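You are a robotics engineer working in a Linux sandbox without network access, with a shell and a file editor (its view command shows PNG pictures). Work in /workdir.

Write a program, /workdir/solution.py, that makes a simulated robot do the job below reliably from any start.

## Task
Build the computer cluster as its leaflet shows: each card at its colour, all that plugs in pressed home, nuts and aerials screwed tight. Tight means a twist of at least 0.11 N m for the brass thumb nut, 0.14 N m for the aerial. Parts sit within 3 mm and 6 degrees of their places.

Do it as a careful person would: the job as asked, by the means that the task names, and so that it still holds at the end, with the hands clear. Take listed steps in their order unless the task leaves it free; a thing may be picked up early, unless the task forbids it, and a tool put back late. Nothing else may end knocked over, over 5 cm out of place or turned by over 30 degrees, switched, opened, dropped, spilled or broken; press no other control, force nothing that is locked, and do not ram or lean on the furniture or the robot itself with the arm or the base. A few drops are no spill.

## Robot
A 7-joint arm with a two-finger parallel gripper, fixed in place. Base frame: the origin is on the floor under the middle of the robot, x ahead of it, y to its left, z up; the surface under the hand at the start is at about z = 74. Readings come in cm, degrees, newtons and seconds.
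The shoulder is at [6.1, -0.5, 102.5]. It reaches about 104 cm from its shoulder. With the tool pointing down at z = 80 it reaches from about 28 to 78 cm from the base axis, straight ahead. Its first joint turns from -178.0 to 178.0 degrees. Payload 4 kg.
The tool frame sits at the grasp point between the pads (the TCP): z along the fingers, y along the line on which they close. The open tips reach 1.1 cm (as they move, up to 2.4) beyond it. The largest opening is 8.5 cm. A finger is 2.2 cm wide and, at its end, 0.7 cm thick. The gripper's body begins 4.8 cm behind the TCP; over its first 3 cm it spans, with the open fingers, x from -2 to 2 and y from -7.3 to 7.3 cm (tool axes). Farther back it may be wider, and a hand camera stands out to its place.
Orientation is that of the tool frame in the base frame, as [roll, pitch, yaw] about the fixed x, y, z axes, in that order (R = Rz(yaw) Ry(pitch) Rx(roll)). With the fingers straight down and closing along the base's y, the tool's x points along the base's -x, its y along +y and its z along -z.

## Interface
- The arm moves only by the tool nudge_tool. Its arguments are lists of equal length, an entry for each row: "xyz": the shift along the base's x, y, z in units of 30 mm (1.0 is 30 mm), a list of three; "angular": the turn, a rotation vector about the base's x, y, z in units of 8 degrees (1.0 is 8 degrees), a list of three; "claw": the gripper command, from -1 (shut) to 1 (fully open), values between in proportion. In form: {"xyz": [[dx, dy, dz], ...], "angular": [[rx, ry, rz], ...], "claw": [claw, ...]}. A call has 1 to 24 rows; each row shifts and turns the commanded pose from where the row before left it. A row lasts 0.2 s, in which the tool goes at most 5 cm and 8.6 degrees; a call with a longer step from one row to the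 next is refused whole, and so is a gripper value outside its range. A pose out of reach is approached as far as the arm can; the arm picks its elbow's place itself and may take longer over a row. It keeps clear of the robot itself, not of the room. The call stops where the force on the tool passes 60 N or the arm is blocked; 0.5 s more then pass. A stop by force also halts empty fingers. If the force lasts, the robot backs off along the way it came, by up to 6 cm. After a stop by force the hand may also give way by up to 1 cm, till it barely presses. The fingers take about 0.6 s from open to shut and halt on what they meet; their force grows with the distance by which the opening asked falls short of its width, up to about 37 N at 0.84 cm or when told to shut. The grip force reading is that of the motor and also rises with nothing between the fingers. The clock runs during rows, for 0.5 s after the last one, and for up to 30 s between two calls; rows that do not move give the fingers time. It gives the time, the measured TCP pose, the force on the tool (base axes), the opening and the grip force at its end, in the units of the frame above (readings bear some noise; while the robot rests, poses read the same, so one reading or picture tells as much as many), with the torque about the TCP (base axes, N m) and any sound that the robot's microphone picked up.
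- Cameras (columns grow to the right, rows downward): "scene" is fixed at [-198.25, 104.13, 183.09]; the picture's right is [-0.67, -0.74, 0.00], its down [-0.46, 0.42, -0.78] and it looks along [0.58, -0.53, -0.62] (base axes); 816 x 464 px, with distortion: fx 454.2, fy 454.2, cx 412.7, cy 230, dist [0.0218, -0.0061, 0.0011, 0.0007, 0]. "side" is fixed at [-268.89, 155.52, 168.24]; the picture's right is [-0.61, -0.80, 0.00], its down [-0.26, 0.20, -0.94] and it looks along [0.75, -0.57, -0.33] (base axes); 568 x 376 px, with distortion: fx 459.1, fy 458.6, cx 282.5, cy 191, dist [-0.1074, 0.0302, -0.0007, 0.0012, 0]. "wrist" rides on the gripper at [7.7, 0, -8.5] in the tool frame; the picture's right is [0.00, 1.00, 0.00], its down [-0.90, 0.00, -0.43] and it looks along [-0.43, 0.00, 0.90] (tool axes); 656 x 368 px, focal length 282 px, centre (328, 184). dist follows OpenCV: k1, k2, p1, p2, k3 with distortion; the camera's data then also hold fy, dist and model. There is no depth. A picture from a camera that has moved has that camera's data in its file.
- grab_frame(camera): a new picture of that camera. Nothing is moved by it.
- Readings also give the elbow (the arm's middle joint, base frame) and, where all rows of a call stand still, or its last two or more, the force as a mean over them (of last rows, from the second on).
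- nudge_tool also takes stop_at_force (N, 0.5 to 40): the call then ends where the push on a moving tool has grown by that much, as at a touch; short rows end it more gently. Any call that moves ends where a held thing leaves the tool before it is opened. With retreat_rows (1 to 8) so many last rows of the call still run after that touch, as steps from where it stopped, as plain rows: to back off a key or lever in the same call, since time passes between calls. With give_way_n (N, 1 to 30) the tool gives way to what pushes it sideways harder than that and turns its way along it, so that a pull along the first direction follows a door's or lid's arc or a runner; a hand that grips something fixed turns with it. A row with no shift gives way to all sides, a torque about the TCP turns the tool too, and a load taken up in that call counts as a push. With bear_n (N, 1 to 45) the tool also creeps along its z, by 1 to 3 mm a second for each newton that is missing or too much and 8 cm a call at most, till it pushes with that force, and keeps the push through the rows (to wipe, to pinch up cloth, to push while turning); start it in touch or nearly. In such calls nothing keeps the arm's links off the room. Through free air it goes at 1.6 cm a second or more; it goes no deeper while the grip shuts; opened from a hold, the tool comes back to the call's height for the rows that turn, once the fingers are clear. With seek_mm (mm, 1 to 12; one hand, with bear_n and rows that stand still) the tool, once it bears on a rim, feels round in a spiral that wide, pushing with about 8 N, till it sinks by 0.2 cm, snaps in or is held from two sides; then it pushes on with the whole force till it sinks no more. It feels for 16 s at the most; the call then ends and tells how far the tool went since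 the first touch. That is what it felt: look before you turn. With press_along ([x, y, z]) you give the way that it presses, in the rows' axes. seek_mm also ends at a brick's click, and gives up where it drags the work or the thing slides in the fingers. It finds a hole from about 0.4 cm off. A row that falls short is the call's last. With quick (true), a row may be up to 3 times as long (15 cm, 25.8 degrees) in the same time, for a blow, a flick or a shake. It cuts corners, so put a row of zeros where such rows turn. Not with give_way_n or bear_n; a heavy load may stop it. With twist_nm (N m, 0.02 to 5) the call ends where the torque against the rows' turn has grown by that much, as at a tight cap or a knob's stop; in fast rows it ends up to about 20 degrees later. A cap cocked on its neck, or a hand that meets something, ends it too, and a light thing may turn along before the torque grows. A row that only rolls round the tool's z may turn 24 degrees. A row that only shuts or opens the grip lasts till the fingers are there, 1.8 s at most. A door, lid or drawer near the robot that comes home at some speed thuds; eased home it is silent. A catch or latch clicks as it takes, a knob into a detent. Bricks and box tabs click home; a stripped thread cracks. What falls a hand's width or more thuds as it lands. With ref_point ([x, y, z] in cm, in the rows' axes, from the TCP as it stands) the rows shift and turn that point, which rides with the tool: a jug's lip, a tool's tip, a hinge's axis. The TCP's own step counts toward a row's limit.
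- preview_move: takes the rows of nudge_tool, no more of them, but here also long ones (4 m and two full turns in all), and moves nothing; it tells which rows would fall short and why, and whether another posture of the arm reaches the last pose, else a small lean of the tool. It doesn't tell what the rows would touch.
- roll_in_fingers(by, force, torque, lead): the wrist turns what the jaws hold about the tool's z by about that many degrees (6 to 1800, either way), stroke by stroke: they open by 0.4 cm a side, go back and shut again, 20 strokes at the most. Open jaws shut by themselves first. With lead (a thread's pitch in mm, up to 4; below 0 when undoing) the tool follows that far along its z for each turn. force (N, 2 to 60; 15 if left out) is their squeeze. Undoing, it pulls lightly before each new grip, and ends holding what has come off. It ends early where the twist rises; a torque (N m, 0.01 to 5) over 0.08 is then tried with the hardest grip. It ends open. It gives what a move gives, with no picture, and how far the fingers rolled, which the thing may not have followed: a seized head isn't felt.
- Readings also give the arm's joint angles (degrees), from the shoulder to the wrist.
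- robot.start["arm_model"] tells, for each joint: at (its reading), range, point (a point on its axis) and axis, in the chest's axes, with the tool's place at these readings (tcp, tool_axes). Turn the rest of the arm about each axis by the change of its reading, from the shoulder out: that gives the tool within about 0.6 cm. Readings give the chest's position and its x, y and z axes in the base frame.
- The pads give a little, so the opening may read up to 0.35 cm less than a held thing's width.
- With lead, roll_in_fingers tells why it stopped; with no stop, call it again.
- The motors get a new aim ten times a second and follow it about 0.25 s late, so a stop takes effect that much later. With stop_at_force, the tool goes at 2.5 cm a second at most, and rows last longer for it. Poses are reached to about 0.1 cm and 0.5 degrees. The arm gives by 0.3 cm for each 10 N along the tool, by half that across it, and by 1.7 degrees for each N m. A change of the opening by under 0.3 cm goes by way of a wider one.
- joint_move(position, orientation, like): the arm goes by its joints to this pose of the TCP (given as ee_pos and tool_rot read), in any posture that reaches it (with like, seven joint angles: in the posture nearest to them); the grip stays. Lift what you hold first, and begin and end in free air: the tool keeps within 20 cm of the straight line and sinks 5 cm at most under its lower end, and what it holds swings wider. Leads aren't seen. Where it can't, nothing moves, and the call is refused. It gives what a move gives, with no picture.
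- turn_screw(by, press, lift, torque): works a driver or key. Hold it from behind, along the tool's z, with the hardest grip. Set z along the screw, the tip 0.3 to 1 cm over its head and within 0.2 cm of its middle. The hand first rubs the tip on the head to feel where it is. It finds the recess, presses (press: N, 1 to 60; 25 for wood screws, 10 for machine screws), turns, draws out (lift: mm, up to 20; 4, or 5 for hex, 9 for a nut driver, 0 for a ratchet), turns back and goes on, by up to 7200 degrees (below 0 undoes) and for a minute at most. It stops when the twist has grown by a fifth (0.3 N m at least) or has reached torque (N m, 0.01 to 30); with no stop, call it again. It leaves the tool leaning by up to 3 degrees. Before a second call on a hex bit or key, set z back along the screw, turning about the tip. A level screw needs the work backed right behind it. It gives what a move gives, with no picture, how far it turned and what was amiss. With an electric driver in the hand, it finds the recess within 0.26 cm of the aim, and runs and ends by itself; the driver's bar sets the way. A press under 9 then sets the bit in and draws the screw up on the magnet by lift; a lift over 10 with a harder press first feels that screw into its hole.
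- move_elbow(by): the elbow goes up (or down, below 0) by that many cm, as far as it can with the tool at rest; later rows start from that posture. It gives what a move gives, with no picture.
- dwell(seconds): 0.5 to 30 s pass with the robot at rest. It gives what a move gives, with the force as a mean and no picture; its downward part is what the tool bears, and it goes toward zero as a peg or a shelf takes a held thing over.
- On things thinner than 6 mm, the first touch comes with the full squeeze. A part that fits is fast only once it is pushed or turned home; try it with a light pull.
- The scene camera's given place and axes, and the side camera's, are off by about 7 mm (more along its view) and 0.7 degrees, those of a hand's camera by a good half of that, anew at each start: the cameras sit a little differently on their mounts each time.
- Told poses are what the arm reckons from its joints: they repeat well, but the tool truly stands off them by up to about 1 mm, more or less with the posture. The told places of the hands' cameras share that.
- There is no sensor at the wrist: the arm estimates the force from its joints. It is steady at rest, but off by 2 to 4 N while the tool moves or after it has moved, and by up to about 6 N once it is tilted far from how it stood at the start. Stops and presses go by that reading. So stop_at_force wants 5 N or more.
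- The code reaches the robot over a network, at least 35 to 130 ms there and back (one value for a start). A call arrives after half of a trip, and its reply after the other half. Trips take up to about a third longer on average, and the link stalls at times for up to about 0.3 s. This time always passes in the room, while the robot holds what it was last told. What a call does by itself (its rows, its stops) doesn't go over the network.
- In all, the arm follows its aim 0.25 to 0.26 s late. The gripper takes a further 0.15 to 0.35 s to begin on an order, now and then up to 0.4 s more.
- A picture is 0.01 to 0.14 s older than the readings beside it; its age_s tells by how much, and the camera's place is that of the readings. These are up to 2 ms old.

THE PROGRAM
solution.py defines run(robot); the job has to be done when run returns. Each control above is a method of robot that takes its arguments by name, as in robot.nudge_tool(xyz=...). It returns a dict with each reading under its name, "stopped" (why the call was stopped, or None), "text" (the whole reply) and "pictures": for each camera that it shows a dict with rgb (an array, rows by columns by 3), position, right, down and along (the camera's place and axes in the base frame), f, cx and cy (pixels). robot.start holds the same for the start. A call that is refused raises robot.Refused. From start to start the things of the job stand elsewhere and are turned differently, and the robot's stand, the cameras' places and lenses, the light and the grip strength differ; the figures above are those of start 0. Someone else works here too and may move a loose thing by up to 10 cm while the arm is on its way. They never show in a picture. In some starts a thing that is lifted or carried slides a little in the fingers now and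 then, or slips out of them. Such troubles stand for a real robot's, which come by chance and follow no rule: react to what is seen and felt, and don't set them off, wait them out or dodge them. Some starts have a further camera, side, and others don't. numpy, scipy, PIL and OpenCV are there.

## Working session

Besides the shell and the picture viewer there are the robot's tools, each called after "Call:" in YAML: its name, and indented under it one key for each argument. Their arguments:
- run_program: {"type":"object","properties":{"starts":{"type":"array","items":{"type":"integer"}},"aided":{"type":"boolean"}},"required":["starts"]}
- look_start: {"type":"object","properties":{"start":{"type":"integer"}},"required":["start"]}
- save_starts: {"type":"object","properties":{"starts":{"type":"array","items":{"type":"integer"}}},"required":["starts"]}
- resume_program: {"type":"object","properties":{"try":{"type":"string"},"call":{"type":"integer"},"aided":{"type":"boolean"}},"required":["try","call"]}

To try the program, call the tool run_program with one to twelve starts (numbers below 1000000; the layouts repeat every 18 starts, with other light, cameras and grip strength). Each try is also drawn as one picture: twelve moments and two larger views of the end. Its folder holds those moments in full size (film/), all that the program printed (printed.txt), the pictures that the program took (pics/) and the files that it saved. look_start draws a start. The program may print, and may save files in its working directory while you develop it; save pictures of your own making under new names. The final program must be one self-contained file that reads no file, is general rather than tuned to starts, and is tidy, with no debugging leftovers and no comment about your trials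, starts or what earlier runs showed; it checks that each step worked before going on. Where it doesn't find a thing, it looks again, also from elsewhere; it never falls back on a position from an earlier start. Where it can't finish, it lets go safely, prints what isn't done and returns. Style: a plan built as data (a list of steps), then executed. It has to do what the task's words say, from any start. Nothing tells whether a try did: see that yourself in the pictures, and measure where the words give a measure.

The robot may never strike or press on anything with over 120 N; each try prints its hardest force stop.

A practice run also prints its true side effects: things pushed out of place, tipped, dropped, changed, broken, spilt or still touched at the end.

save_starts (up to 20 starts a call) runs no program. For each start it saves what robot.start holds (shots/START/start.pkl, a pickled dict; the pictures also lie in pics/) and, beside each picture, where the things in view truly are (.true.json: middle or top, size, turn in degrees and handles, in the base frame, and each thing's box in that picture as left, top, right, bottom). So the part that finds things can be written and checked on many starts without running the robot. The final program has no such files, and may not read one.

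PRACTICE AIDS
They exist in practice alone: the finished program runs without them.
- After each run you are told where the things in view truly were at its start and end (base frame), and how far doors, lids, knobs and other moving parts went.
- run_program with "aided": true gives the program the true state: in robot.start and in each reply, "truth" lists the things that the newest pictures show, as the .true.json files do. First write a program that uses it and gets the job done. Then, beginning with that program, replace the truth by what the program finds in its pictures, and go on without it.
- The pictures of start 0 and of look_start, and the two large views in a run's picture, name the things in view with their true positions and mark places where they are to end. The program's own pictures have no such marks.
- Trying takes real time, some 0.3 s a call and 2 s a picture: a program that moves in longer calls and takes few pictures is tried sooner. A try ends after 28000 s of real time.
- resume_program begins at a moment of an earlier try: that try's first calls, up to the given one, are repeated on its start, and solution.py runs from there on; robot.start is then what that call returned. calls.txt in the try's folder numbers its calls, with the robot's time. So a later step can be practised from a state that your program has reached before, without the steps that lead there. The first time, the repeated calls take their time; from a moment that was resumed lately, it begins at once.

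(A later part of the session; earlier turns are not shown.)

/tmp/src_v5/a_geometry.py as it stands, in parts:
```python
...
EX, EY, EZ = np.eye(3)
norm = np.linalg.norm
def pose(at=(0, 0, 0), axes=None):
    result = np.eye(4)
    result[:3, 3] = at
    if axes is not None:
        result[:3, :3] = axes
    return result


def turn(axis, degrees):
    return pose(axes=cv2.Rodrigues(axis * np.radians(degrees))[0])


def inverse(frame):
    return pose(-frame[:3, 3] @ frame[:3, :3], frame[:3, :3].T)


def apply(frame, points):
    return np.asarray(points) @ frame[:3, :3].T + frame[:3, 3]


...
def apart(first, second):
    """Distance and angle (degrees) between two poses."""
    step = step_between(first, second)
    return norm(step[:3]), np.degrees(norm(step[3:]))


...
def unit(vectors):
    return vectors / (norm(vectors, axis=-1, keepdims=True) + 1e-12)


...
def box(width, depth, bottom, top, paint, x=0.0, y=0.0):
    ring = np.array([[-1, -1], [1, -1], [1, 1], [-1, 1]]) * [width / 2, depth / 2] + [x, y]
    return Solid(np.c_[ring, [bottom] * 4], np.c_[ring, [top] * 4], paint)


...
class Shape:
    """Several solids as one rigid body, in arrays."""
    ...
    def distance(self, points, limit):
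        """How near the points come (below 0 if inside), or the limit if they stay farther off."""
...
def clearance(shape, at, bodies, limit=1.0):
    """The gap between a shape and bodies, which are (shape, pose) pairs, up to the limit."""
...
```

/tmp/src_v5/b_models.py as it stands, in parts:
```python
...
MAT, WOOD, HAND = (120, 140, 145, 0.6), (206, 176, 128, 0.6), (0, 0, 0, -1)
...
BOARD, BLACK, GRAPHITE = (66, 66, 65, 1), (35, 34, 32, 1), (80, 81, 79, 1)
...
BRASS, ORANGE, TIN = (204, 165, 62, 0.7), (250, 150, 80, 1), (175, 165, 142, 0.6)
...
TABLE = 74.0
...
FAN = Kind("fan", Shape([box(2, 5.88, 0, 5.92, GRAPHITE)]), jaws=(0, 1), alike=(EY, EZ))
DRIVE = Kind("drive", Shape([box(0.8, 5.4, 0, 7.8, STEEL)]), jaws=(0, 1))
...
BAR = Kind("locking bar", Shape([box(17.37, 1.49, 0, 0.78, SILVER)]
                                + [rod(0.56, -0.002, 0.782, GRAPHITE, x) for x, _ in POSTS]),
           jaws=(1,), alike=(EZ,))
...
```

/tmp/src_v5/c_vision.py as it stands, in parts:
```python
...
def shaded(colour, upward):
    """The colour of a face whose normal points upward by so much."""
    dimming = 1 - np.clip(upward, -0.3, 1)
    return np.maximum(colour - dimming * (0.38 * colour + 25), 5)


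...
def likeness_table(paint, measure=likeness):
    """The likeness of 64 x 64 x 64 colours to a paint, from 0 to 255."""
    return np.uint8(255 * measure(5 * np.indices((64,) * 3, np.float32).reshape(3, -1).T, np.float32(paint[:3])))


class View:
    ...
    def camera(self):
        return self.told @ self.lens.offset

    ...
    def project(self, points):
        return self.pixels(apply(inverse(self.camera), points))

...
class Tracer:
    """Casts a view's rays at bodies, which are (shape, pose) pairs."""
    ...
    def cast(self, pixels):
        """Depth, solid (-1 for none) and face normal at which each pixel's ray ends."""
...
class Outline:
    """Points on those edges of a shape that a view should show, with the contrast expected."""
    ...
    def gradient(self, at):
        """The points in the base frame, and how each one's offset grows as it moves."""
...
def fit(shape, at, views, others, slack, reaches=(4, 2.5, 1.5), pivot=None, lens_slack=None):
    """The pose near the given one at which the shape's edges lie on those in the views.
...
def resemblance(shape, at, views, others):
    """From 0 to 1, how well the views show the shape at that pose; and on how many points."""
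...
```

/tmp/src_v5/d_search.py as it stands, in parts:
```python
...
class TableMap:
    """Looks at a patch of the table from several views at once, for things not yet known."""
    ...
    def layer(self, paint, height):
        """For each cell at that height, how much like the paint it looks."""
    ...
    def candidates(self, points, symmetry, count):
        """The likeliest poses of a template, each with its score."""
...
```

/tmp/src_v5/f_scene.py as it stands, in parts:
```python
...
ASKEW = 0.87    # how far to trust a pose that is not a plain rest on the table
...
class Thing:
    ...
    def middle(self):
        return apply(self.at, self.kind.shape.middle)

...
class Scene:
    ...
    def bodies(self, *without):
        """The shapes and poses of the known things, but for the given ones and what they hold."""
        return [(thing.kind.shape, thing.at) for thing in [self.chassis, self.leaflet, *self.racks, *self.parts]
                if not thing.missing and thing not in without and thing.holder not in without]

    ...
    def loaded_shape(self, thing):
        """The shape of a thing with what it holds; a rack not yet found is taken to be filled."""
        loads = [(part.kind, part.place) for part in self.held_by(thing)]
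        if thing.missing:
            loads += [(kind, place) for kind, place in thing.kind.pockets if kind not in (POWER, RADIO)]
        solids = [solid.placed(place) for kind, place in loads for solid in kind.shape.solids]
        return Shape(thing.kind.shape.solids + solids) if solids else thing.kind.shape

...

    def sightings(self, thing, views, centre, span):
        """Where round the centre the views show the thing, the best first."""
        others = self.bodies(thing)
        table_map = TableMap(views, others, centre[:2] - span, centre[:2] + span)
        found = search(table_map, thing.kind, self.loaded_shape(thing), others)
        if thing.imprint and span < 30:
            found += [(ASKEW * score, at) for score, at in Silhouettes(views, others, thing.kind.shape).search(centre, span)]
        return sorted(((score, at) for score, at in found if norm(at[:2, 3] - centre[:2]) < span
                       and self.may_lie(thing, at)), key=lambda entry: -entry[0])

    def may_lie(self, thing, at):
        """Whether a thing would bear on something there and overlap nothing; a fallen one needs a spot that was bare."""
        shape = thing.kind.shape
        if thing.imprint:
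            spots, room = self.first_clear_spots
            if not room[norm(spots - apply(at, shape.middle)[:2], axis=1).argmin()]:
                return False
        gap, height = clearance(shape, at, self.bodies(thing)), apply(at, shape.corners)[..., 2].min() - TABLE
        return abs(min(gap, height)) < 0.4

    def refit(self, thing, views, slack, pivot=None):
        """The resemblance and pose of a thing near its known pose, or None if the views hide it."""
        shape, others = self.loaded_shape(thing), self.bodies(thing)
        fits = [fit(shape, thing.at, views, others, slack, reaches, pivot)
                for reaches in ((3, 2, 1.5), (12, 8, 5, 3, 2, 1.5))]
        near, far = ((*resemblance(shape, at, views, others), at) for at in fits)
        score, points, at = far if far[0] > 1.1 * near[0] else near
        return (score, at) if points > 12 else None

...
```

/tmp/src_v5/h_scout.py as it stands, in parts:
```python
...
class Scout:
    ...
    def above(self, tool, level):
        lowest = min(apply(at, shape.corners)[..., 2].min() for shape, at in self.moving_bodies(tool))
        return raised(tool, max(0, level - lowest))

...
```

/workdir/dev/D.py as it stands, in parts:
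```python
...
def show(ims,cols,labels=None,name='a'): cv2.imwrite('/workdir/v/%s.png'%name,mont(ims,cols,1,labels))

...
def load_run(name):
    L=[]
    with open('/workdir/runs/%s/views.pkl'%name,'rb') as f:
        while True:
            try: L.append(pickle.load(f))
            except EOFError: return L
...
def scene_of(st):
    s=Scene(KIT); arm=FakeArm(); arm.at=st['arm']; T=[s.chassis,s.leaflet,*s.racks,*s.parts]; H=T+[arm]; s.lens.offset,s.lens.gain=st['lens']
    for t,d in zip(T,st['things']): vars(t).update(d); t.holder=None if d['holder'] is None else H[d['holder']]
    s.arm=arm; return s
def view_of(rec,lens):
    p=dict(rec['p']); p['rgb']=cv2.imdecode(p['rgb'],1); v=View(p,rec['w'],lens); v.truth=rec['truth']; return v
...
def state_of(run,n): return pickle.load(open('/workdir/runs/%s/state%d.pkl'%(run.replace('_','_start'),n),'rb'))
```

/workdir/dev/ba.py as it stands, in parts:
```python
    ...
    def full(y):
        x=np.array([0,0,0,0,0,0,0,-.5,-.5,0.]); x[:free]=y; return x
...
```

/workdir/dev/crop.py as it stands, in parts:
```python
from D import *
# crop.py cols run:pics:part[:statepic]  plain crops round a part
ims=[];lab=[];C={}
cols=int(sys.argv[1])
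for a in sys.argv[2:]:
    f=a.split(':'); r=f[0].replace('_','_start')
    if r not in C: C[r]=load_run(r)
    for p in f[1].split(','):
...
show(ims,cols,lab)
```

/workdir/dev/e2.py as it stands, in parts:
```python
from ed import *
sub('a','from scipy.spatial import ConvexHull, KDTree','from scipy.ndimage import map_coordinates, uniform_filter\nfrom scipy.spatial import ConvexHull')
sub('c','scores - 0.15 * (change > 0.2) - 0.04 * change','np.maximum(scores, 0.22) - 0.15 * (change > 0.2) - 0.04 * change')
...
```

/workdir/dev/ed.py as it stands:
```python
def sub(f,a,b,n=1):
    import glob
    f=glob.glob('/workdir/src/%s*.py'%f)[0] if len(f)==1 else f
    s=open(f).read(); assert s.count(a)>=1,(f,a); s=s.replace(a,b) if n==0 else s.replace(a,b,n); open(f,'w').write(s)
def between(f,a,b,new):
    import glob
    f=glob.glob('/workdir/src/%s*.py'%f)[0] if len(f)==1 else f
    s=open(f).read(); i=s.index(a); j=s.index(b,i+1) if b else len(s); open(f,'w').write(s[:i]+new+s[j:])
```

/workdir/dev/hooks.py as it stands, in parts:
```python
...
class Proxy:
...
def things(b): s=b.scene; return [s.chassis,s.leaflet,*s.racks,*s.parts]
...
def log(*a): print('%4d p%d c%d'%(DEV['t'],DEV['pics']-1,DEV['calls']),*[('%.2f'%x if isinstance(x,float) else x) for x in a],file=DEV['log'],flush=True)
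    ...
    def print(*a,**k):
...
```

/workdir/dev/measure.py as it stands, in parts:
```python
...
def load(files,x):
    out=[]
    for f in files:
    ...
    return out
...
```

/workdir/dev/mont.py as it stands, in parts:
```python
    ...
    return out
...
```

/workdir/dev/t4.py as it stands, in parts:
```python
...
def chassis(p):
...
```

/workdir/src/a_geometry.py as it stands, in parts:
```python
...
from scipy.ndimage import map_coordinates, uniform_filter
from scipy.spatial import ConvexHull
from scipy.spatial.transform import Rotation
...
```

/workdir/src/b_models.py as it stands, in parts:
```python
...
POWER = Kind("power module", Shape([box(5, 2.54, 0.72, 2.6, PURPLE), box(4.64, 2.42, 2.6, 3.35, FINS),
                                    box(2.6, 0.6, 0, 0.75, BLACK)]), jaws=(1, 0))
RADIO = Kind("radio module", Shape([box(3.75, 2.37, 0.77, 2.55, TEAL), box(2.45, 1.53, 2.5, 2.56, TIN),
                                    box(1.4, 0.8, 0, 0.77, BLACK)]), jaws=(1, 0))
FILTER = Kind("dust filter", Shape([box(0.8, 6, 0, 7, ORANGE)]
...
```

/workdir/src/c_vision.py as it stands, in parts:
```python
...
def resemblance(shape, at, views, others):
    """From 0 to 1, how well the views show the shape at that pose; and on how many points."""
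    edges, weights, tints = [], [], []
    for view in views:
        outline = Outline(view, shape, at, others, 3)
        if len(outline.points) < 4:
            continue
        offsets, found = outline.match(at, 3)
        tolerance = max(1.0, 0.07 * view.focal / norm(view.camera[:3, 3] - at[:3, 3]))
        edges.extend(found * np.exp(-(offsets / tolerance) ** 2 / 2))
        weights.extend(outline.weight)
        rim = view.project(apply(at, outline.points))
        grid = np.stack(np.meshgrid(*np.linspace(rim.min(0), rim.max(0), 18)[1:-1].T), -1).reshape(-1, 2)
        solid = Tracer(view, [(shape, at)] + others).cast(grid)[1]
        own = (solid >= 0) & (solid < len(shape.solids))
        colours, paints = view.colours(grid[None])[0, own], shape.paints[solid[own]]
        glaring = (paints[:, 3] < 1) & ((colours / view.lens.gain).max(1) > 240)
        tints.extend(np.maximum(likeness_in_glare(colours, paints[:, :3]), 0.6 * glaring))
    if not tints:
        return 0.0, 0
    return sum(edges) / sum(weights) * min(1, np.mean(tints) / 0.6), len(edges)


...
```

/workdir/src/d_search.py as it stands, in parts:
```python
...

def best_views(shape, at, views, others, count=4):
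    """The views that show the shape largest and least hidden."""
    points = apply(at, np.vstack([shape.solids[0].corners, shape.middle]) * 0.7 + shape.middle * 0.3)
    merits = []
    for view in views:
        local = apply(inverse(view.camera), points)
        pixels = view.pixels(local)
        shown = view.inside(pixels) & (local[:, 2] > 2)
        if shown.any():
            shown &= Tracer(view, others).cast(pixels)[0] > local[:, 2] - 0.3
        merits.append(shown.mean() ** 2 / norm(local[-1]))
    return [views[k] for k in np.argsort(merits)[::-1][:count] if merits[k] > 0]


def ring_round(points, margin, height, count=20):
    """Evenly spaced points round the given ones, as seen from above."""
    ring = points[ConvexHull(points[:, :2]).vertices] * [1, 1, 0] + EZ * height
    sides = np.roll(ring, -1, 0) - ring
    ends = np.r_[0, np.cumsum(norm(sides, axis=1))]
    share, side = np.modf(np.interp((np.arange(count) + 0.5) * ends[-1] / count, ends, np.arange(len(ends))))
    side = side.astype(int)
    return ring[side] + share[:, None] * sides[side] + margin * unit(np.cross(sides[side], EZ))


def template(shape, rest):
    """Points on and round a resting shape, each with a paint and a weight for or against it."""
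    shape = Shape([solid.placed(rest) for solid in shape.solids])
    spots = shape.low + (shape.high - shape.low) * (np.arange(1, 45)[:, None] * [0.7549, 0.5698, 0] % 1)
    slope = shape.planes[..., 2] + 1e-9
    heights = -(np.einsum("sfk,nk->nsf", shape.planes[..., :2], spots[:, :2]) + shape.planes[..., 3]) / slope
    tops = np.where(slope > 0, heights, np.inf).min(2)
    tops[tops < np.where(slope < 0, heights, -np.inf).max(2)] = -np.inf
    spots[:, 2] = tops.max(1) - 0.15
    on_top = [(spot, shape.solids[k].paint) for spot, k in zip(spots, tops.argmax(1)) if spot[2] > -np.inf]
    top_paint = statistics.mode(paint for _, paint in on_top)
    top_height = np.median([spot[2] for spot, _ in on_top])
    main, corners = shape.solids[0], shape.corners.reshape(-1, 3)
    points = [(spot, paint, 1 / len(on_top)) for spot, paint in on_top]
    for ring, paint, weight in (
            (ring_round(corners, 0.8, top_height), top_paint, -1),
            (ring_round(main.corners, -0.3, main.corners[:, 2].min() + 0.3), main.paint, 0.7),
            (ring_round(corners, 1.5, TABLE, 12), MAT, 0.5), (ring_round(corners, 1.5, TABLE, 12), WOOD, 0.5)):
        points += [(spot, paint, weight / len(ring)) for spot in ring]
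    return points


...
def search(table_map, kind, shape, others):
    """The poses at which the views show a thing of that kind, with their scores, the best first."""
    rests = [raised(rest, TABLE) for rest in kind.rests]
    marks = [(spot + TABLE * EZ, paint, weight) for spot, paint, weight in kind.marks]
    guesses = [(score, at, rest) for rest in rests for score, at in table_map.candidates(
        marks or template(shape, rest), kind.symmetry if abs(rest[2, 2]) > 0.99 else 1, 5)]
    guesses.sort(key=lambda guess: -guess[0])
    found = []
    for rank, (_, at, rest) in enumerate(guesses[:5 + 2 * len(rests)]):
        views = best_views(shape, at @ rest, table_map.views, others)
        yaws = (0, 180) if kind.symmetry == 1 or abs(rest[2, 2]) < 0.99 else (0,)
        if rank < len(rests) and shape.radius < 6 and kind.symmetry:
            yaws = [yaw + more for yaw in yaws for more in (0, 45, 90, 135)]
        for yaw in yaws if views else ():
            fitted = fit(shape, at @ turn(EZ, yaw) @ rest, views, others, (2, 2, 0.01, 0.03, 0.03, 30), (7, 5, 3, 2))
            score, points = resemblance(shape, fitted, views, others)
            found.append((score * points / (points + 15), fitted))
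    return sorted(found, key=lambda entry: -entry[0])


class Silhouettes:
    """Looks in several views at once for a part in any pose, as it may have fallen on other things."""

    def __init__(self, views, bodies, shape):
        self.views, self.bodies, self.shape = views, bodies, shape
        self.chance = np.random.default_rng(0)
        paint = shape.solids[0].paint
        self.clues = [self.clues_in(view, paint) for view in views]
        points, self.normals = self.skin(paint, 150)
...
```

```bash
cd /workdir/dev && cat > e4.py <<'E'
from ed import *
between('d','class Silhouettes:',None,'''def edges_by_direction(colours, count):
    """For each of several directions, from 0 to 1, how clearly each pixel lies on an edge that runs that way."""
    down, right = np.gradient(np.log(np.float32(colours) + 15), axis=(0, 1))
    slopes = np.array([norm(down * np.cos(angle) - right * np.sin(angle), axis=2)
                       for angle in np.linspace(0, np.pi, count, False, dtype=np.float32)])
    clear = np.maximum(slopes - 2 * np.roll(slopes, count // 2, 0), 0) ** 2
    return clear / (clear + 0.06 ** 2)


class Silhouettes:
    """Looks in several views at once for a part in any pose, as it may have fallen on other things."""
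    DIRECTIONS = 12

    def __init__(self, views, bodies, shape):
        self.views, self.bodies, self.shape = views, bodies, shape
        self.chance = np.random.default_rng(0)
        paint = shape.solids[0].paint
        self.clues, self.edges = zip(*(self.clues_in(view, paint) for view in views))
        body = Shape([solid for solid in shape.solids if solid.paint == paint])
        points, self.normals = self.skin(body, 100)
        self.centre = points.mean(0)
        self.points = points - self.centre
        starts, runs = body.edges[:, 0], body.edges[:, 1] - body.edges[:, 0]
        share, edge = spread_along(runs, 120)
        self.rim = starts[edge] + share * runs[edge] - self.centre, unit(runs[edge])
        self.rim_normals, self.outline_only = body.edge_normals[edge], body.outline_only[edge]

    def skin(self, body, count):
        """Points all over the bare surface of the part's body, with their normals."""
        hulls = [ConvexHull(solid.corners) for solid in body.solids]
        triangles = np.vstack([hull.points[hull.simplices] for hull in hulls])
        _, which = spread_along(np.cross(*(triangles[:, k] - triangles[:, 0] for k in (1, 2))), count)
        points = np.einsum("nc,nck->nk", self.chance.dirichlet([0.8] * 3, count), triangles[which])
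        normals = np.vstack([hull.equations[:, :3] for hull in hulls])[which]
        bare = [self.shape.distance(point[None], 1) > 0 for point in points + 0.001 * normals]
        return points[bare], normals[bare]

    def clues_in(self, view, paint):
        """How much more each pixel looks like the paint than like what is known there, and the unexpected edges."""
        tracer, (height, width) = Tracer(view, self.bodies), view.rgb.shape[:2]
        casts = [tracer.cast(row) for row in np.mgrid[:width:2, :height:2].T + 0.5]
        depth, solid, normal = (np.repeat(np.repeat(image, 2, 0), 2, 1)[:height, :width] for image in zip(*casts))
        known = np.zeros((height, width), np.uint8)
        for expected in {tuple(row) for row in tracer.paints}:
            mask = cv2.dilate(np.uint8((tracer.paints == expected).all(1))[solid], np.ones((5, 5)))
            for other in (MAT, WOOD) if expected == MAT else (expected,):
                known = np.maximum(known, mask * likeness_table(other)[view.colour_index])
        own, known = likeness_table(paint, likeness_in_glare)[view.colour_index] / 255, known / 255
        drawn = cv2.blur(shaded(tracer.paints[solid, :3], normal @ tracer.up[:, None]), (4, 4))
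        edges = [cv2.GaussianBlur(cv2.dilate(seen, None) * (1 - KN * cv2.dilate(expected, None)), (0, 0), BL)
                 for seen, expected in zip(*(edges_by_direction(image, self.DIRECTIONS)
                                             for image in (view.smooth, drawn)))]
        clues = np.dstack([(own - known - 0.04) / (own + known + 0.1), np.minimum(depth, 999)])
        return np.float32(clues), np.vstack(edges)

    @staticmethod
    def read(view, clues, points):
        """The pixels of the points, the clue at each, and whether it is in sight."""
        local = apply(np.float32(inverse(view.camera)), np.float32(points))
        pixels = np.float32(view.pixels(local))
        clue, depth = cv2.split(cv2.remap(clues, pixels, None, cv2.INTER_NEAREST))
        return pixels, clue, depth > np.maximum(local[..., 2], 1)

    def seeds(self, centre, span, allowed, count):
        """The allowed spots over the table that look most like the part from all sides."""
        steps = np.arange(-span, span, 0.35)
        cells = np.stack(np.meshgrid(steps, steps, np.arange(0.3, 14, 0.35)), -1) + [*centre[:2], TABLE]
        merits = np.zeros(cells.shape[:3])
        for level in range(cells.shape[2]):
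            _, clues, shown = map(np.array, zip(*(self.read(*pair, cells[:, :, level])
                                                  for pair in zip(self.views, self.clues))))
            merits[..., level] = ((clues * shown).sum(0) - 1) / (shown.sum(0) + 1)
        merits, seeds = uniform_filter(merits, 3), []
        likely = (merits > SM) & allowed(cells[:, :, :1, :2])
        cells, merits = cells[likely], merits[likely]
        while len(cells) and len(seeds) < count:
            seeds.append(cells[merits.argmax()])
            farther = norm(cells - seeds[-1], axis=1) > self.shape.radius
            cells, merits = cells[farther], merits[farther]
        return seeds

    def cover(self, places, axes):
        """For each of many poses, the sum of the clues within the part's silhouettes and of the edges along them."""
        points, rim, ahead = (local @ axes.swapaxes(1, 2) + places[:, None]
                              for local in (self.points, self.rim[0], sum(self.rim)))
        total = 0
        for view, clues, edges in zip(self.views, self.clues, self.edges):
            sight = np.einsum("nk,nkj->nj", unit(view.camera[:3, 3] - places), axes)
            _, clue, shown = self.read(view, clues, points)
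            clue = np.where(points[..., 2] < TABLE - 0.1, -1, clue * shown)
            total += 4 * (np.maximum(sight @ self.normals.T, 0) * clue).mean(1)
            pixels, _, shown = self.read(view, clues, rim)
            run = view.project(ahead) - pixels
            direction = np.rint(np.arctan2(run[..., 1], run[..., 0]) * self.DIRECTIONS / np.pi) % self.DIRECTIONS
            pixels[..., 1] += direction * len(clues)
            first, second = (sight @ self.rim_normals[:, k].T > 0 for k in (0, 1))
            drawn = (first | second) & ~(first & second & self.outline_only)
            found = cv2.remap(edges, pixels, None, cv2.INTER_LINEAR)
            total += EW * (found * (shown & drawn)).sum(1) / (drawn.sum(1) + 5)
        return total

    def climb(self, seed, groups=4, size=50):
        """The poses near the seed that cover most clues, each the best of a group of random walkers."""
        count, chance = groups * size, self.chance
        axes = Rotation.from_quat(chance.normal(size=(count, 4))).as_matrix()
        places, scores = np.tile(seed, (count, 1)), np.full(count, -np.inf)
        for stride in np.geomspace(0.6, 0.03, 45):
            turned = Rotation.from_rotvec(chance.normal(0, stride, (count, 3))).as_matrix() @ axes
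            shifted = places + chance.normal(0, 0.4 * stride * self.shape.radius, (count, 3))
            tried = self.cover(shifted, turned)
            better = tried > scores
            axes[better], places[better], scores[better] = turned[better], shifted[better], tried[better]
            ranks = np.argsort(-scores.reshape(groups, size))[:, np.arange(size) % (size * 7 // 8)]
            kept = (ranks + size * np.arange(groups)[:, None]).ravel()
            axes, places, scores = axes[kept], places[kept], scores[kept]
        return [(scores[k], pose(places[k], axes[k])) for k in range(0, count, size)]

    def search(self, centre, span, allowed):
        """The poses at which the views show the part, with their scores."""
        guesses, tried, found = [], [], []
        for seed in self.seeds(centre, span, allowed, NS):
            guesses += self.climb(seed)
        for _, guess in best_first(guesses)[:3]:
            guesses += self.climb(guess[:3, 3])
        self.guesses = best_first(guesses)
        for _, guess in best_first(guesses):
            views = best_views(self.shape, guess @ pose(-self.centre), self.views, self.bodies)
            if views and len(tried) < 20 and all(np.greater(apart(guess, at), (0.7, 15)).any() for at in tried):
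                for flip in (pose(), *(turn(axis, 180) for axis in np.eye(3))):
                    tried.append(guess @ flip)
                    at = fit(self.shape, tried[-1] @ pose(-self.centre), views, self.bodies,
                             (1, 1, 1, 20, 20, 20), (5, 4, 3, 2), guess)
                    score, points = resemblance(self.shape, at, views, self.bodies)
                    found.append((score * points / (points + 15), at))
        return found
KN,BL,SM,EW,NS=.7,1.5,-.25,2,10
''')
between('d','def ring_round(','def template','''def spread_along(runs, count):
    """For points spread evenly along the runs, how far along its run each lies, and on which one."""
    ends = np.r_[0, np.cumsum(norm(runs, axis=1))]
    share, run = np.modf(np.interp((np.arange(count) + 0.5) * ends[-1] / count, ends, np.arange(len(ends))))
    return share[:, None], run.astype(int)


def ring_round(points, margin, height, count=20):
    """Evenly spaced points round the given ones, as seen from above."""
    ring = points[ConvexHull(points[:, :2]).vertices] * [1, 1, 0] + EZ * height
    sides = np.roll(ring, -1, 0) - ring
    share, side = spread_along(sides, count)
    return ring[side] + share * sides[side] + margin * unit(np.cross(sides[side], EZ))


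''')
sub('d','def best_views(','''def best_first(found):
    """Entries that begin with a score, sorted by it."""
    return sorted(found, key=lambda entry: -entry[0])


def best_views(''')
sub('d','''    guesses.sort(key=lambda guess: -guess[0])
''','')
sub('d','enumerate(guesses[:5','enumerate(best_first(guesses)[:5')
sub('d','''    return sorted(found, key=lambda entry: -entry[0])


def edges_by''','''    return best_first(found)


def edges_by''')
E
python e4.py; cat > u18.py <<'E'
from D import *
from scipy.interpolate import NearestNDInterpolator
import multiprocessing as mp
exec(os.environ.get('P',''))
def one(d):
    s=scene_of(d['state']); V=[view_of(x,s.lens) for x in d['views']]; p=s.parts[d['k']]; p.imprint=True; s.first_clear_spots=spots,room=d['state']['clear']; O=s.bodies(p)
    ok=(room>0)&(apply(inverse(s.leaflet.at),np.c_[spots,room])[:,1]<0)
    al=NearestNDInterpolator(spots,ok); t=time.time()
    S=Silhouettes(V,O,p.kind.shape); F=[f for f in best_first(S.search(p.middle,25,lambda q:al(q)>0)) if s.may_lie(p,f[1])]
    if not F: return d['name'],p.kind.name,False,'nothing'
    sc,at=F[0]; m=apply(at,p.kind.shape.middle); tl=np.degrees(np.arccos(np.clip(at[2,2],-1,1)))
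    tr=d['truth'] or {'017_104:17':([51.1,25.9,79],None),'017_106:18':([46.7,31,75.6],None)}.get(d['name'],([0,0,0],None))
    e=norm(m-tr[0]); et=0 if tr[1] is None or p.kind is FAN else min(abs(tl-tr[1]),abs(180-tl-tr[1]) if p.kind in(DRIVE,BAR) else 999)
    g=[(i,round(c,1)) for i,(c,a) in enumerate(S.guesses) if norm(apply(a@pose(-S.centre),p.kind.shape.middle)-tr[0])<1.5][:1]
    return d['name'],p.kind.name,e<.9 and et<8,'%.2f e%.1f t%.0f at %s guess %s top %.1f %.0fs'%(sc,e,et,m.round(1),g,S.guesses[0][0],time.time()-t)
D_=[d for b in sys.argv[1].split(',') for d in pickle.load(open('/workdir/data/drops%s.pkl'%b,'rb'))]
if sys.argv[2:]: D_=[d for d in D_ if d['name'][4:] in sys.argv[2:]]
R=mp.Pool(2).map(one,D_,1)
for r in R:
    if not r[2] or sys.argv[2:]: print(*r)
print(sum(r[2] for r in R),len(R))
E
time python u18.py 017 101:4 102:13 102:17 104:17 106:18 108:3 108:4 108:13 108:7 103:10
```

```text
017_101:4 drive True 0.62 e0.1 t0 at [58.9 34.6 78. ] guess [(0, np.float64(4.9))] top 4.9 7s
017_102:13 boot stick False nothing
017_102:17 aerial False 0.41 e80.0 t0 at [18.7 22.6 74.4] guess [] top 5.5 8s
017_103:10 locking bar True 0.79 e0.2 t2 at [47.8 39.2 83.9] guess [(0, np.float64(8.4))] top 8.4 8s
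017_104:17 aerial False 0.37 e29.8 t0 at [22.4 19.1 74.5] guess [] top 7.1 8s
017_106:18 aerial False nothing
017_108:3 fan False nothing
017_108:4 drive True 0.69 e0.1 t1 at [47.7 33.3 79.2] guess [(0, np.float64(4.6))] top 4.6 8s
017_108:7 yellow card True 0.57 e0.1 t0 at [20.8 69.9 79.5] guess [(0, np.float64(6.6))] top 6.6 8s
017_108:13 boot stick False 0.62 e0.8 t43 at [42.2 46.2 82.9] guess [(0, np.float64(6.0))] top 6.0 7s
4 10
real	0m39.566s
user	1m16.736s
sys	0m0.676s
```

```bash
cd /workdir/dev && cat > u19.py <<'E'
from D import *
ims=[]
for r in sys.argv[1:]:
    L=load_run(r.replace('_','_start')); s=scene_of(state_of(r,0)); V=[view_of(x,s.lens) for x in L[:14]]; c=s.chassis.middle[:2]
    T=TableMap(V,s.bodies(),c-55,c+55); bare=np.maximum(T.layer(MAT,TABLE),T.layer(WOOD,TABLE)); im=np.dstack([T.layer(MAT,TABLE),bare,T.layer(WOOD,TABLE)]); im=np.uint8(im*255)
    for sh,at in s.bodies():
        cv2.polylines(im,[cv2.convexHull(np.int32((apply(at,sh.corners).reshape(-1,3)[:,:2]-T.low)/T.CELL))],True,(0,0,255))
    ims.append(cv2.resize(im,None,fx=1.5,fy=1.5))
show(ims,3)
E
python u19.py 017_104 017_106 017_100 017_102 017_108 017_105
```

```text
(no output)
```

View /workdir/v/a.png

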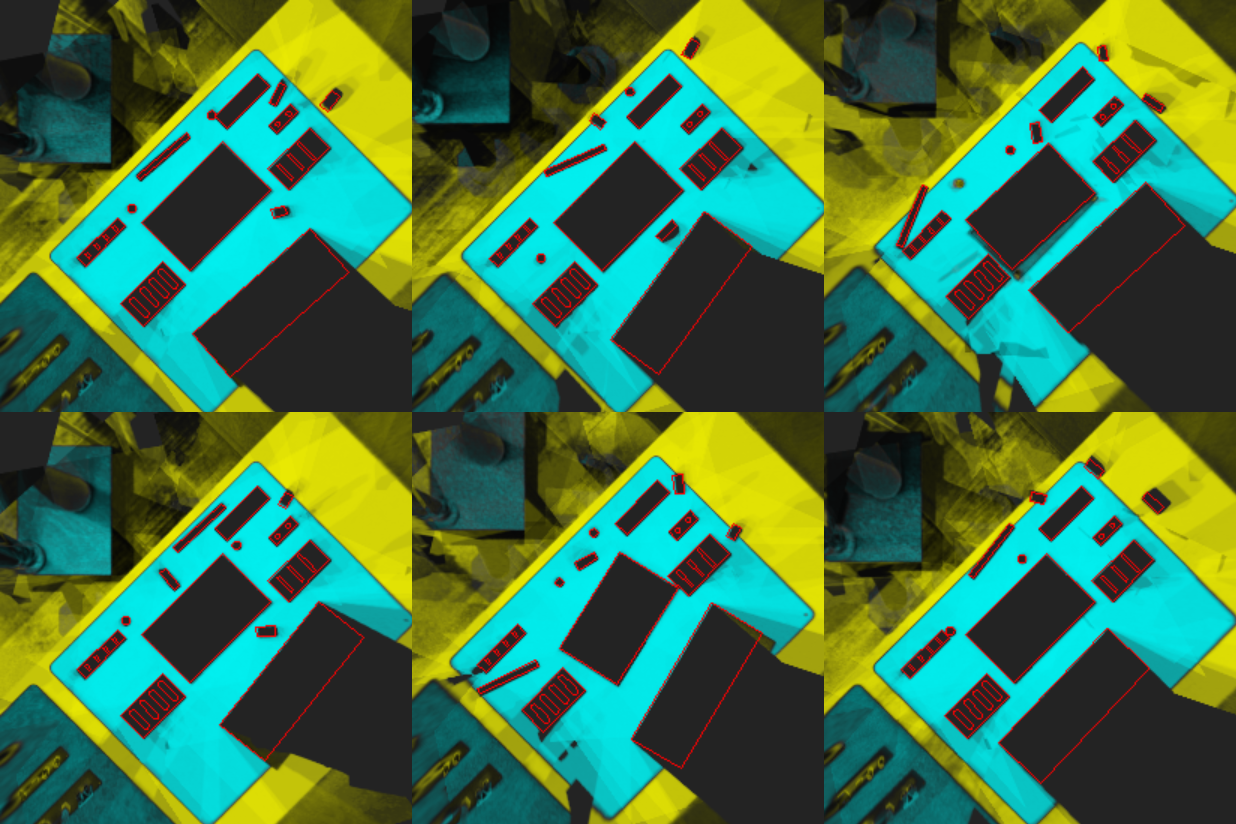

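```bash
cd /workdir/dev && cat > e5.py <<'E'
from ed import *
between('d','    def layer(','    def candidates(','''    def layer(self, paint, height, unseen=0.14):
        """For each cell at that height, how much like the paint it looks."""
        if paint not in self.tinted:
            self.tinted[paint] = [
                cv2.blur(cv2.merge([likeness_table(paint)[view.colour_index] * free, 255 * free]), (3, 3))
                for view, free in zip(self.views, self.free)]
        if (paint, height) not in self.layers:
            plane = np.array([[self.CELL, 0, self.low[0]], [0, self.CELL, self.low[1]], [0, 0, height], EZ])
            self.layers[paint, height] = np.float32(0)
            for view, image in zip(self.views, self.tinted[paint]):
                lens = np.c_[EX * view.focal, EY * view.focal, [*view.centre, 1]]
                self.layers[paint, height] += cv2.warpPerspective(
                    image, lens @ (inverse(view.camera) @ plane)[:3], self.size,
                    flags=cv2.INTER_LINEAR | cv2.WARP_INVERSE_MAP)
        total = self.layers[paint, height]
        return (total[..., 0] + 180 * unseen) / (total[..., 1] + 180)

    def clear_spots(self):
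        """Places on the table, each with its distance from the table's edge and from unknown things."""
        bare = sum(self.layer(paint, TABLE, 0.4) for paint in (MAT, WOOD))
        _, patches = cv2.connectedComponents(cv2.medianBlur(np.uint8(bare > 0.68), 5))
        table = np.uint8(patches == np.bincount(patches[patches > 0], minlength=1).argmax())
        room = cv2.distanceTransform(table, cv2.DIST_L2, 3)
        cells = np.indices(self.size).T[::2, ::2].reshape(-1, 2)
        return self.low + cells * self.CELL, room[::2, ::2].ravel() * self.CELL

''')
E
python e5.py; cat > u19.py <<'E'
from D import *
ims=[];C={};lab=[]
for f in sorted(glob.glob('../runs/01[47]_start*')):
    r=f.split('/')[-1]; L=load_run(r); st=L[14]['state']
    for t in st['things']:
        for k in list(t):
            if k not in('place','holder','missing'): del t[k]
    s=scene_of(st); V=[view_of(x,s.lens) for x in L[:14]]; c=s.chassis.middle[:2]
    T=TableMap(V,s.bodies(),c-55,c+55); C[r]=sp,room=T.clear_spots(); n=int(len(room)**.5); im=np.dstack([np.uint8(np.minimum(room*40+80*(room>0),255)).reshape(n,n)]*3); im=cv2.resize(im,None,fx=1.4,fy=1.4)
    for sh,at in s.bodies():
        cv2.polylines(im,[cv2.convexHull(np.int32((apply(at,sh.corners).reshape(-1,3)[:,:2]-T.low)/T.CELL*.7))],True,(0,0,255))
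    ims.append(im); lab.append(r[9:])
pickle.dump(C,open('../data/clear.pkl','wb'))
show(ims,7,lab)
E
python u19.py
```

```text
Traceback (most recent call last):
  File "/workdir/dev/u19.py", line 5, in <module>
    for t in st['things']:
             ~~^^^^^^^^^^
TypeError: 'NoneType' object is not subscriptable
```

View /workdir/v/a.png

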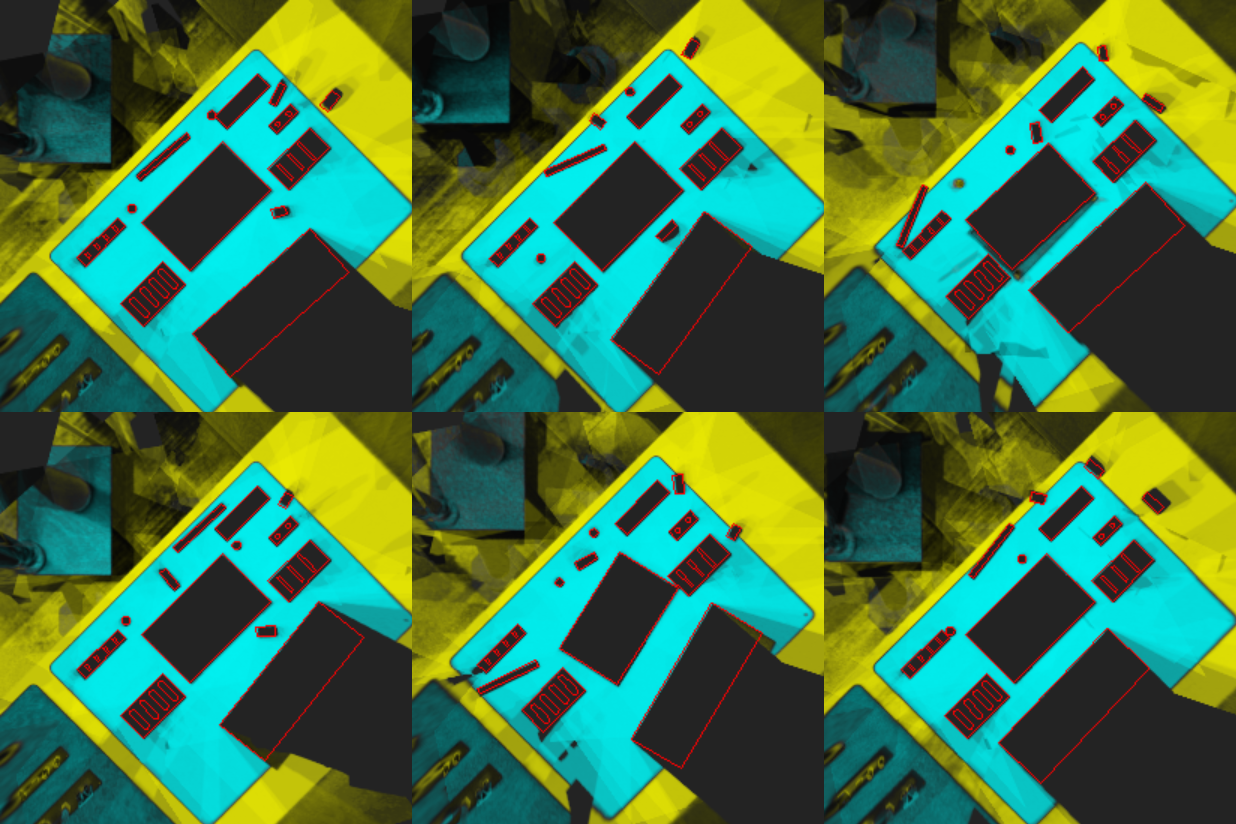

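```bash
cd /workdir/dev && grep -n "unseen" ../src/d_search.py && sed -i "s/st=L\[14\]\['state'\]/st=L[14]['state'] if len(L)>14 else None\n    if not st: continue/" u19.py && python u19.py
```

```text
80:    def layer(self, paint, height, unseen=0.14):
95:        return (total[..., 0] + 180 * unseen) / (total[..., 1] + 180)
```

View /workdir/v/a.png

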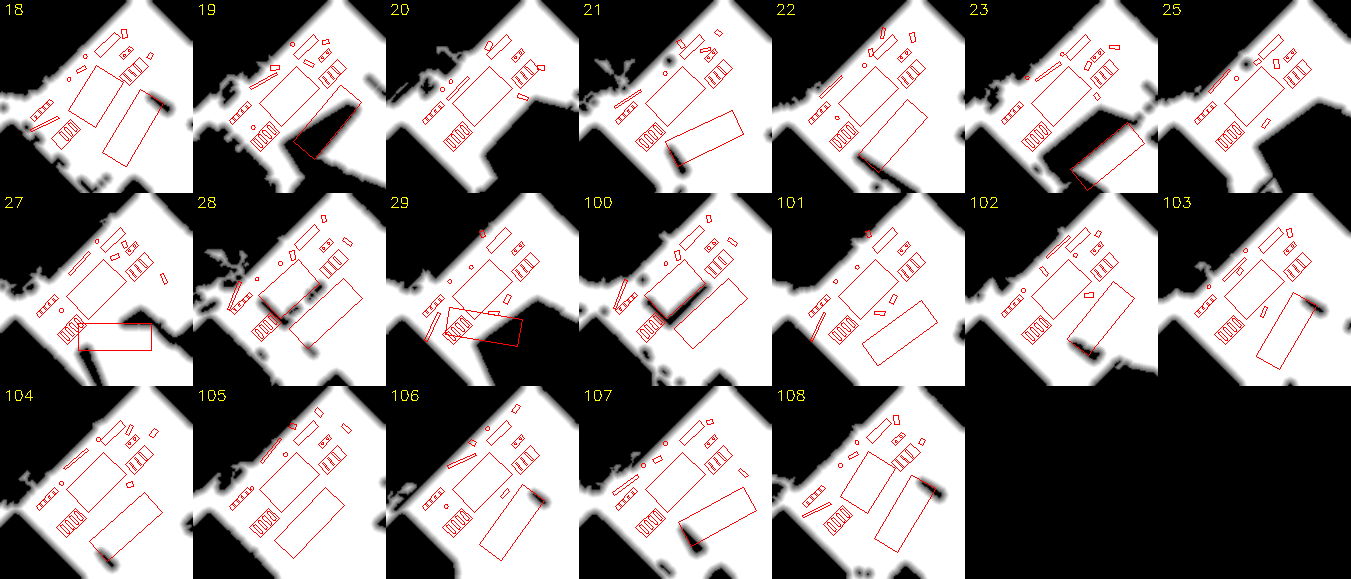

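```bash
cd /workdir/dev && cat > e6.py <<'E'
from ed import *
sub('a','from scipy.spatial import ConvexHull','from scipy.spatial import ConvexHull, KDTree')
between('f','    def sightings(','    def refit(','''    def sightings(self, thing, views, centre, span):
        """Where round the centre the views show the thing, the best first."""
        others = self.bodies(thing)
        table_map = TableMap(views, others, centre[:2] - span, centre[:2] + span)
        found = search(table_map, thing.kind, self.loaded_shape(thing), others)
        if thing.imprint and span < 30:
            fallen = Silhouettes(views, others, thing.kind.shape).search(centre, span, self.was_bare)
            found += [(ASKEW * score, at) for score, at in fallen]
        return best_first((score, at) for score, at in found
                          if norm(at[:2, 3] - centre[:2]) < span and self.may_lie(thing, at))

    def was_bare(self, points):
        """Whether the points are over the table, before the leaflet, where nothing unknown was at first."""
        spots, room = self.first_clear_spots
        before = self.leaflet.missing or apply(inverse(self.leaflet.at), points)[..., 1] < 2
        return (room[KDTree(spots).query(points[..., :2])[1]] > 0) & before

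    def may_lie(self, thing, at):
        """Whether a thing would bear on something there and overlap nothing; a fallen one needs a spot that was bare."""
        shape, others = thing.kind.shape, self.bodies(thing)
        core = apply(at, shape.solids[0].corners.mean(0))
        if thing.imprint and not self.was_bare(core):
            return False
        if any(other.distance(apply(inverse(other_at), [core]), 0) < -0.1 for other, other_at in others):
            return False
        return abs(min(clearance(shape, at, others), apply(at, shape.corners)[..., 2].min() - TABLE)) < 0.4

''')
sub('c','''    edges, weights, tints = [], [], []''','''    edges, weights, tints, sureness = [], [], [], []''')
sub('c','''0.6 * glaring))
''','''0.6 * glaring))
        sureness.extend(paints[:, 3])
''')
sub('c','np.mean(tints) / 0.6','np.average(tints, weights=sureness) / 0.6')
sub('b','box(2.6, 0.6, 0, 0.75, BLACK)','box(2.6, 0.6, 0, 0.75, BRASS)')
sub('b','box(1.4, 0.8, 0, 0.77, BLACK)','box(1.4, 0.8, 0, 0.77, BRASS)')
E
grep -q was_bare ../src/f_scene.py || python e6.py
python - <<'E'
import re
s=open('u18.py').read()
s=s.replace("s.first_clear_spots=spots,room=d['state']['clear']","s.first_clear_spots=CL.get(d['name'].split(':')[0].replace('_','_start'),d['state']['clear'])")
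s=re.sub(r"    ok=\(room.*\n    al=.*\n","    t=time.time()\n",s).replace("lambda q:al(q)>0","s.was_bare").replace("def one","CL=pickle.load(open('../data/clear.pkl','rb'))\ndef one").replace("round(c,1)","round(float(c),1)")
open('u18.py','w').write(s)
E
time python u18.py 017; python crop.py 4 017_107:24,25,26:1:26
```

```text
multiprocessing.pool.RemoteTraceback: 
"""
Traceback (most recent call last):
  File "/workdir/dev/u18.py", line 9, in one
    S=Silhouettes(V,O,p.kind.shape); F=[f for f in best_first(S.search(p.middle,25,s.was_bare)) if s.may_lie(p,f[1])]
                                                              ~~~~~~~~^^^^^^^^^^^^^^^^^^^^^^^^
  File "/workdir/src/d_search.py", line 268, in search
    for seed in self.seeds(centre, span, allowed, NS):
                ~~~~~~~~~~^^^^^^^^^^^^^^^^^^^^^^^^^^^
  File "/workdir/src/d_search.py", line 221, in seeds
    likely = (merits > SM) & allowed(cells[:, :, :1, :2])
                             ~~~~~~~^^^^^^^^^^^^^^^^^^^^^
  File "/workdir/src/f_scene.py", line 129, in was_bare
    before = self.leaflet.missing or apply(inverse(self.leaflet.at), points)[..., 1] < 2
                                     ~~~~~^^^^^^^^^^^^^^^^^^^^^^^^^^^^^^^^^^
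  File "/workdir/src/a_geometry.py", line 43, in apply
    return np.asarray(points) @ frame[:3, :3].T + frame[:3, 3]
           ~~~~~~~~~~~~~~~~~~~^~~~~~~~~~~~~~~~~
ValueError: matmul: Input operand 1 has a mismatch in its core dimension 0, with gufunc signature (n?,k),(k,m?)->(n?,m?) (size 3 is different from 2)
"""

The above exception was the direct cause of the following exception:

Traceback (most recent call last):
  File "/workdir/dev/u18.py", line 18, in <module>
    R=mp.Pool(2).map(one,D_,1)
ValueError: matmul: Input operand 1 has a mismatch in its core dimension 0, with gufunc signature (n?,k),(k,m?)->(n?,m?) (size 3 is different from 2)

real	0m38.050s
user	1m9.777s
sys	0m4.674s
```

View /workdir/v/a.png

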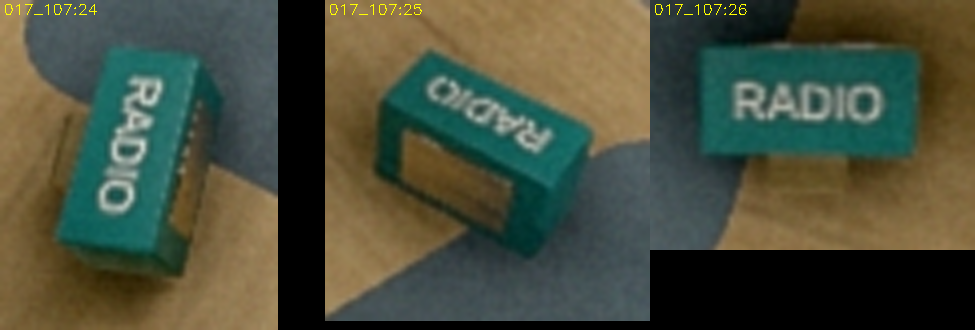

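```bash
cd /workdir/dev && sed -i 's/allowed(cells\[:, :, :1, :2\])/allowed(cells[:, :, :1])/' ../src/d_search.py && time python u18.py 017 2>&1 | tail -25
```

```text
017_100:5 drive False 0.48 e1.7 t65 at [48.2 41.  80.6] guess [] top 3.9 7s
017_100:7 yellow card False nothing
017_100:13 boot stick False nothing
017_102:13 boot stick False nothing
017_102:17 aerial False 0.40 e79.8 t0 at [18.6 22.5 74.3] guess [] top 5.5 8s
017_104:17 aerial False 0.38 e29.8 t0 at [22.4 19.1 74.5] guess [] top 7.0 7s
017_105:3 fan False nothing
017_105:17 aerial False 0.67 e5.4 t95 at [66.9 17.2 74.7] guess [(9, 6.2)] top 6.6 7s
017_108:3 fan False nothing
017_108:12 thumb nut False 0.59 e0.3 t178 at [33.2 28.1 74.3] guess [(0, 6.9)] top 6.9 7s
017_108:13 boot stick False 0.62 e0.8 t43 at [42.2 46.2 82.9] guess [(0, 6.0)] top 6.0 8s
74 85
real	4m49.756s
user	9m28.556s
sys	0m5.069s
```

```bash
cd /workdir/dev && cat > u14.py <<'E'
from D import *
exec(os.environ.get('P',''))
CL=pickle.load(open('../data/clear.pkl','rb')); ims=[]; lab=[]
for d in pickle.load(open('/workdir/data/drops%s.pkl'%sys.argv[1],'rb')):
    if d['name'][4:] not in sys.argv[2:]: continue
    s=scene_of(d['state']); V=[view_of(x,s.lens) for x in d['views']]; p=s.parts[d['k']]; p.imprint=True; s.first_clear_spots=CL.get(d['name'].split(':')[0].replace('_','_start'),d['state']['clear']); O=s.bodies(p); S=Silhouettes(V,O,p.kind.shape)
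    print(d['name'],p.kind.name,'centre',p.middle.round(),d['truth'],'seeds',np.int32(S.seeds(p.middle,25,s.was_bare,10)).tolist())
    F=best_first(S.search(p.middle,25,s.was_bare))
    for sc,at in F[:2]: print('  %.2f'%sc,apply(at,p.kind.shape.middle),at[2,:3],s.may_lie(p,at),'gap %.2f h %.2f'%(clearance(p.kind.shape,at,O),apply(at,p.kind.shape.corners)[...,2].min()-TABLE))
    c=d['truth'][0] if d['truth'] else {'104:17':[51.1,25.9,79],'106:18':[46.7,31,75.6]}[d['name'][4:]]
    for v,cl in zip(V,S.clues):
        q=v.project(np.array(c,float)); im=cv2.getRectSubPix(v.rgb,(110,110),tuple(map(float,q)))[...,::-1]; im=cv2.resize(im,None,fx=2,fy=2,interpolation=cv2.INTER_CUBIC); im=np.uint8(255*(im/255)**.7)
        if F:
            o=Outline(v,p.kind.shape,F[0][1],O,3)
            for z in (v.project(apply(F[0][1],o.points))-q+55)*2: cv2.circle(im,tuple(map(int,z)),1,(0,255,0),-1)
        ims.append(np.ascontiguousarray(im[::-1,::-1])); lab.append(d['name'][4:])
    for v,cl in list(zip(V,S.clues))[:2]: ims.append(np.dstack([cv2.resize(cv2.getRectSubPix(np.uint8(cl[...,0]*127+128),(110,110),tuple(map(float,v.project(np.array(c,float))))),None,fx=2,fy=2)[::-1,::-1]]*3)); lab.append('')
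show(ims,len(V)+2,lab)
E
python u14.py 017 100:5 100:7 104:17 105:3 108:3 108:13
```

```text
017_100:5 drive centre [49. 42. 78.] (array([49.1, 42.1, 79.7]), 4) seeds [[47, 40, 83], [51, 48, 75], [45, 53, 75], [50, 43, 82], [40, 48, 75], [48, 50, 78], [46, 39, 78], [51, 43, 87], [46, 52, 82], [42, 57, 75]]
  0.48 [48.242 40.982 80.585] [ 0.008 -0.936  0.352] True gap -0.06 h 2.68
  0.47 [48.243 40.981 80.586] [-0.008  0.936  0.351] True gap -0.06 h 2.68
017_100:7 yellow card centre [35. 59. 78.] (array([39.1, 86.5, 74.6]), 84) seeds [[37, 47, 75], [23, 42, 76], [55, 60, 79], [12, 75, 87], [24, 44, 81], [37, 77, 80], [35, 53, 84]]
  0.57 [39.167 86.698 74.492] [0.995 0.015 0.096] False gap 1.00 h -0.12
  0.57 [39.168 86.673 74.512] [0.995 0.014 0.096] False gap 1.00 h -0.10
017_104:17 aerial centre [49. 31. 78.] None seeds [[25, 16, 78], [23, 21, 78], [27, 20, 81], [29, 21, 85], [29, 16, 79], [45, 33, 79], [32, 19, 87], [29, 16, 84], [50, 26, 81], [48, 29, 84]]
  0.39 [22.224 19.331 74.505] [ 0.508 -0.861 -0.033] False gap 1.00 h -0.06
  0.38 [22.421 19.121 74.495] [-0.513 -0.858 -0.   ] True gap 1.00 h -0.13
017_105:3 fan centre [57. 25. 77.] (array([73.8, 10.3, 75. ]), 90) seeds [[66, 18, 74], [67, 14, 75], [36, 14, 85], [39, 45, 76], [35, 13, 75], [50, 23, 75], [33, 15, 82], [32, 47, 87], [40, 41, 78], [32, 15, 74]]
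  0.40 [50.119 23.52  75.006] [-0.974  0.098 -0.204] False gap -0.77 h -0.86
  0.39 [50.122 23.497 75.046] [0.974 0.098 0.205] False gap -0.78 h -0.82
017_108:3 fan centre [36. 54. 77.] (array([35.7, 53.7, 78.5]), 11) seeds [[55, 60, 77], [36, 54, 81], [40, 55, 76], [22, 28, 78], [33, 52, 80], [42, 52, 78], [23, 31, 81], [29, 52, 75], [36, 52, 77], [25, 34, 85]]
  0.45 [35.878 53.253 78.499] [-0.031  0.983  0.182] False gap -0.47 h 1.04
  0.43 [36.    53.294 78.484] [ 0.046 -0.99   0.132] False gap -0.53 h 1.14
017_108:13 boot stick centre [40. 50. 76.] (array([41.7, 46.8, 83.2]), 113) seeds [[42, 46, 83], [27, 27, 85], [25, 25, 85], [25, 27, 87], [25, 25, 84], [27, 28, 86], [29, 30, 85], [26, 25, 83], [25, 26, 83], [25, 27, 85]]
  0.62 [42.17  46.178 82.943] [0.939 0.031 0.343] True gap -0.35 h 8.22
  0.62 [42.171 46.178 82.942] [-0.939 -0.033  0.342] True gap -0.35 h 8.22
```

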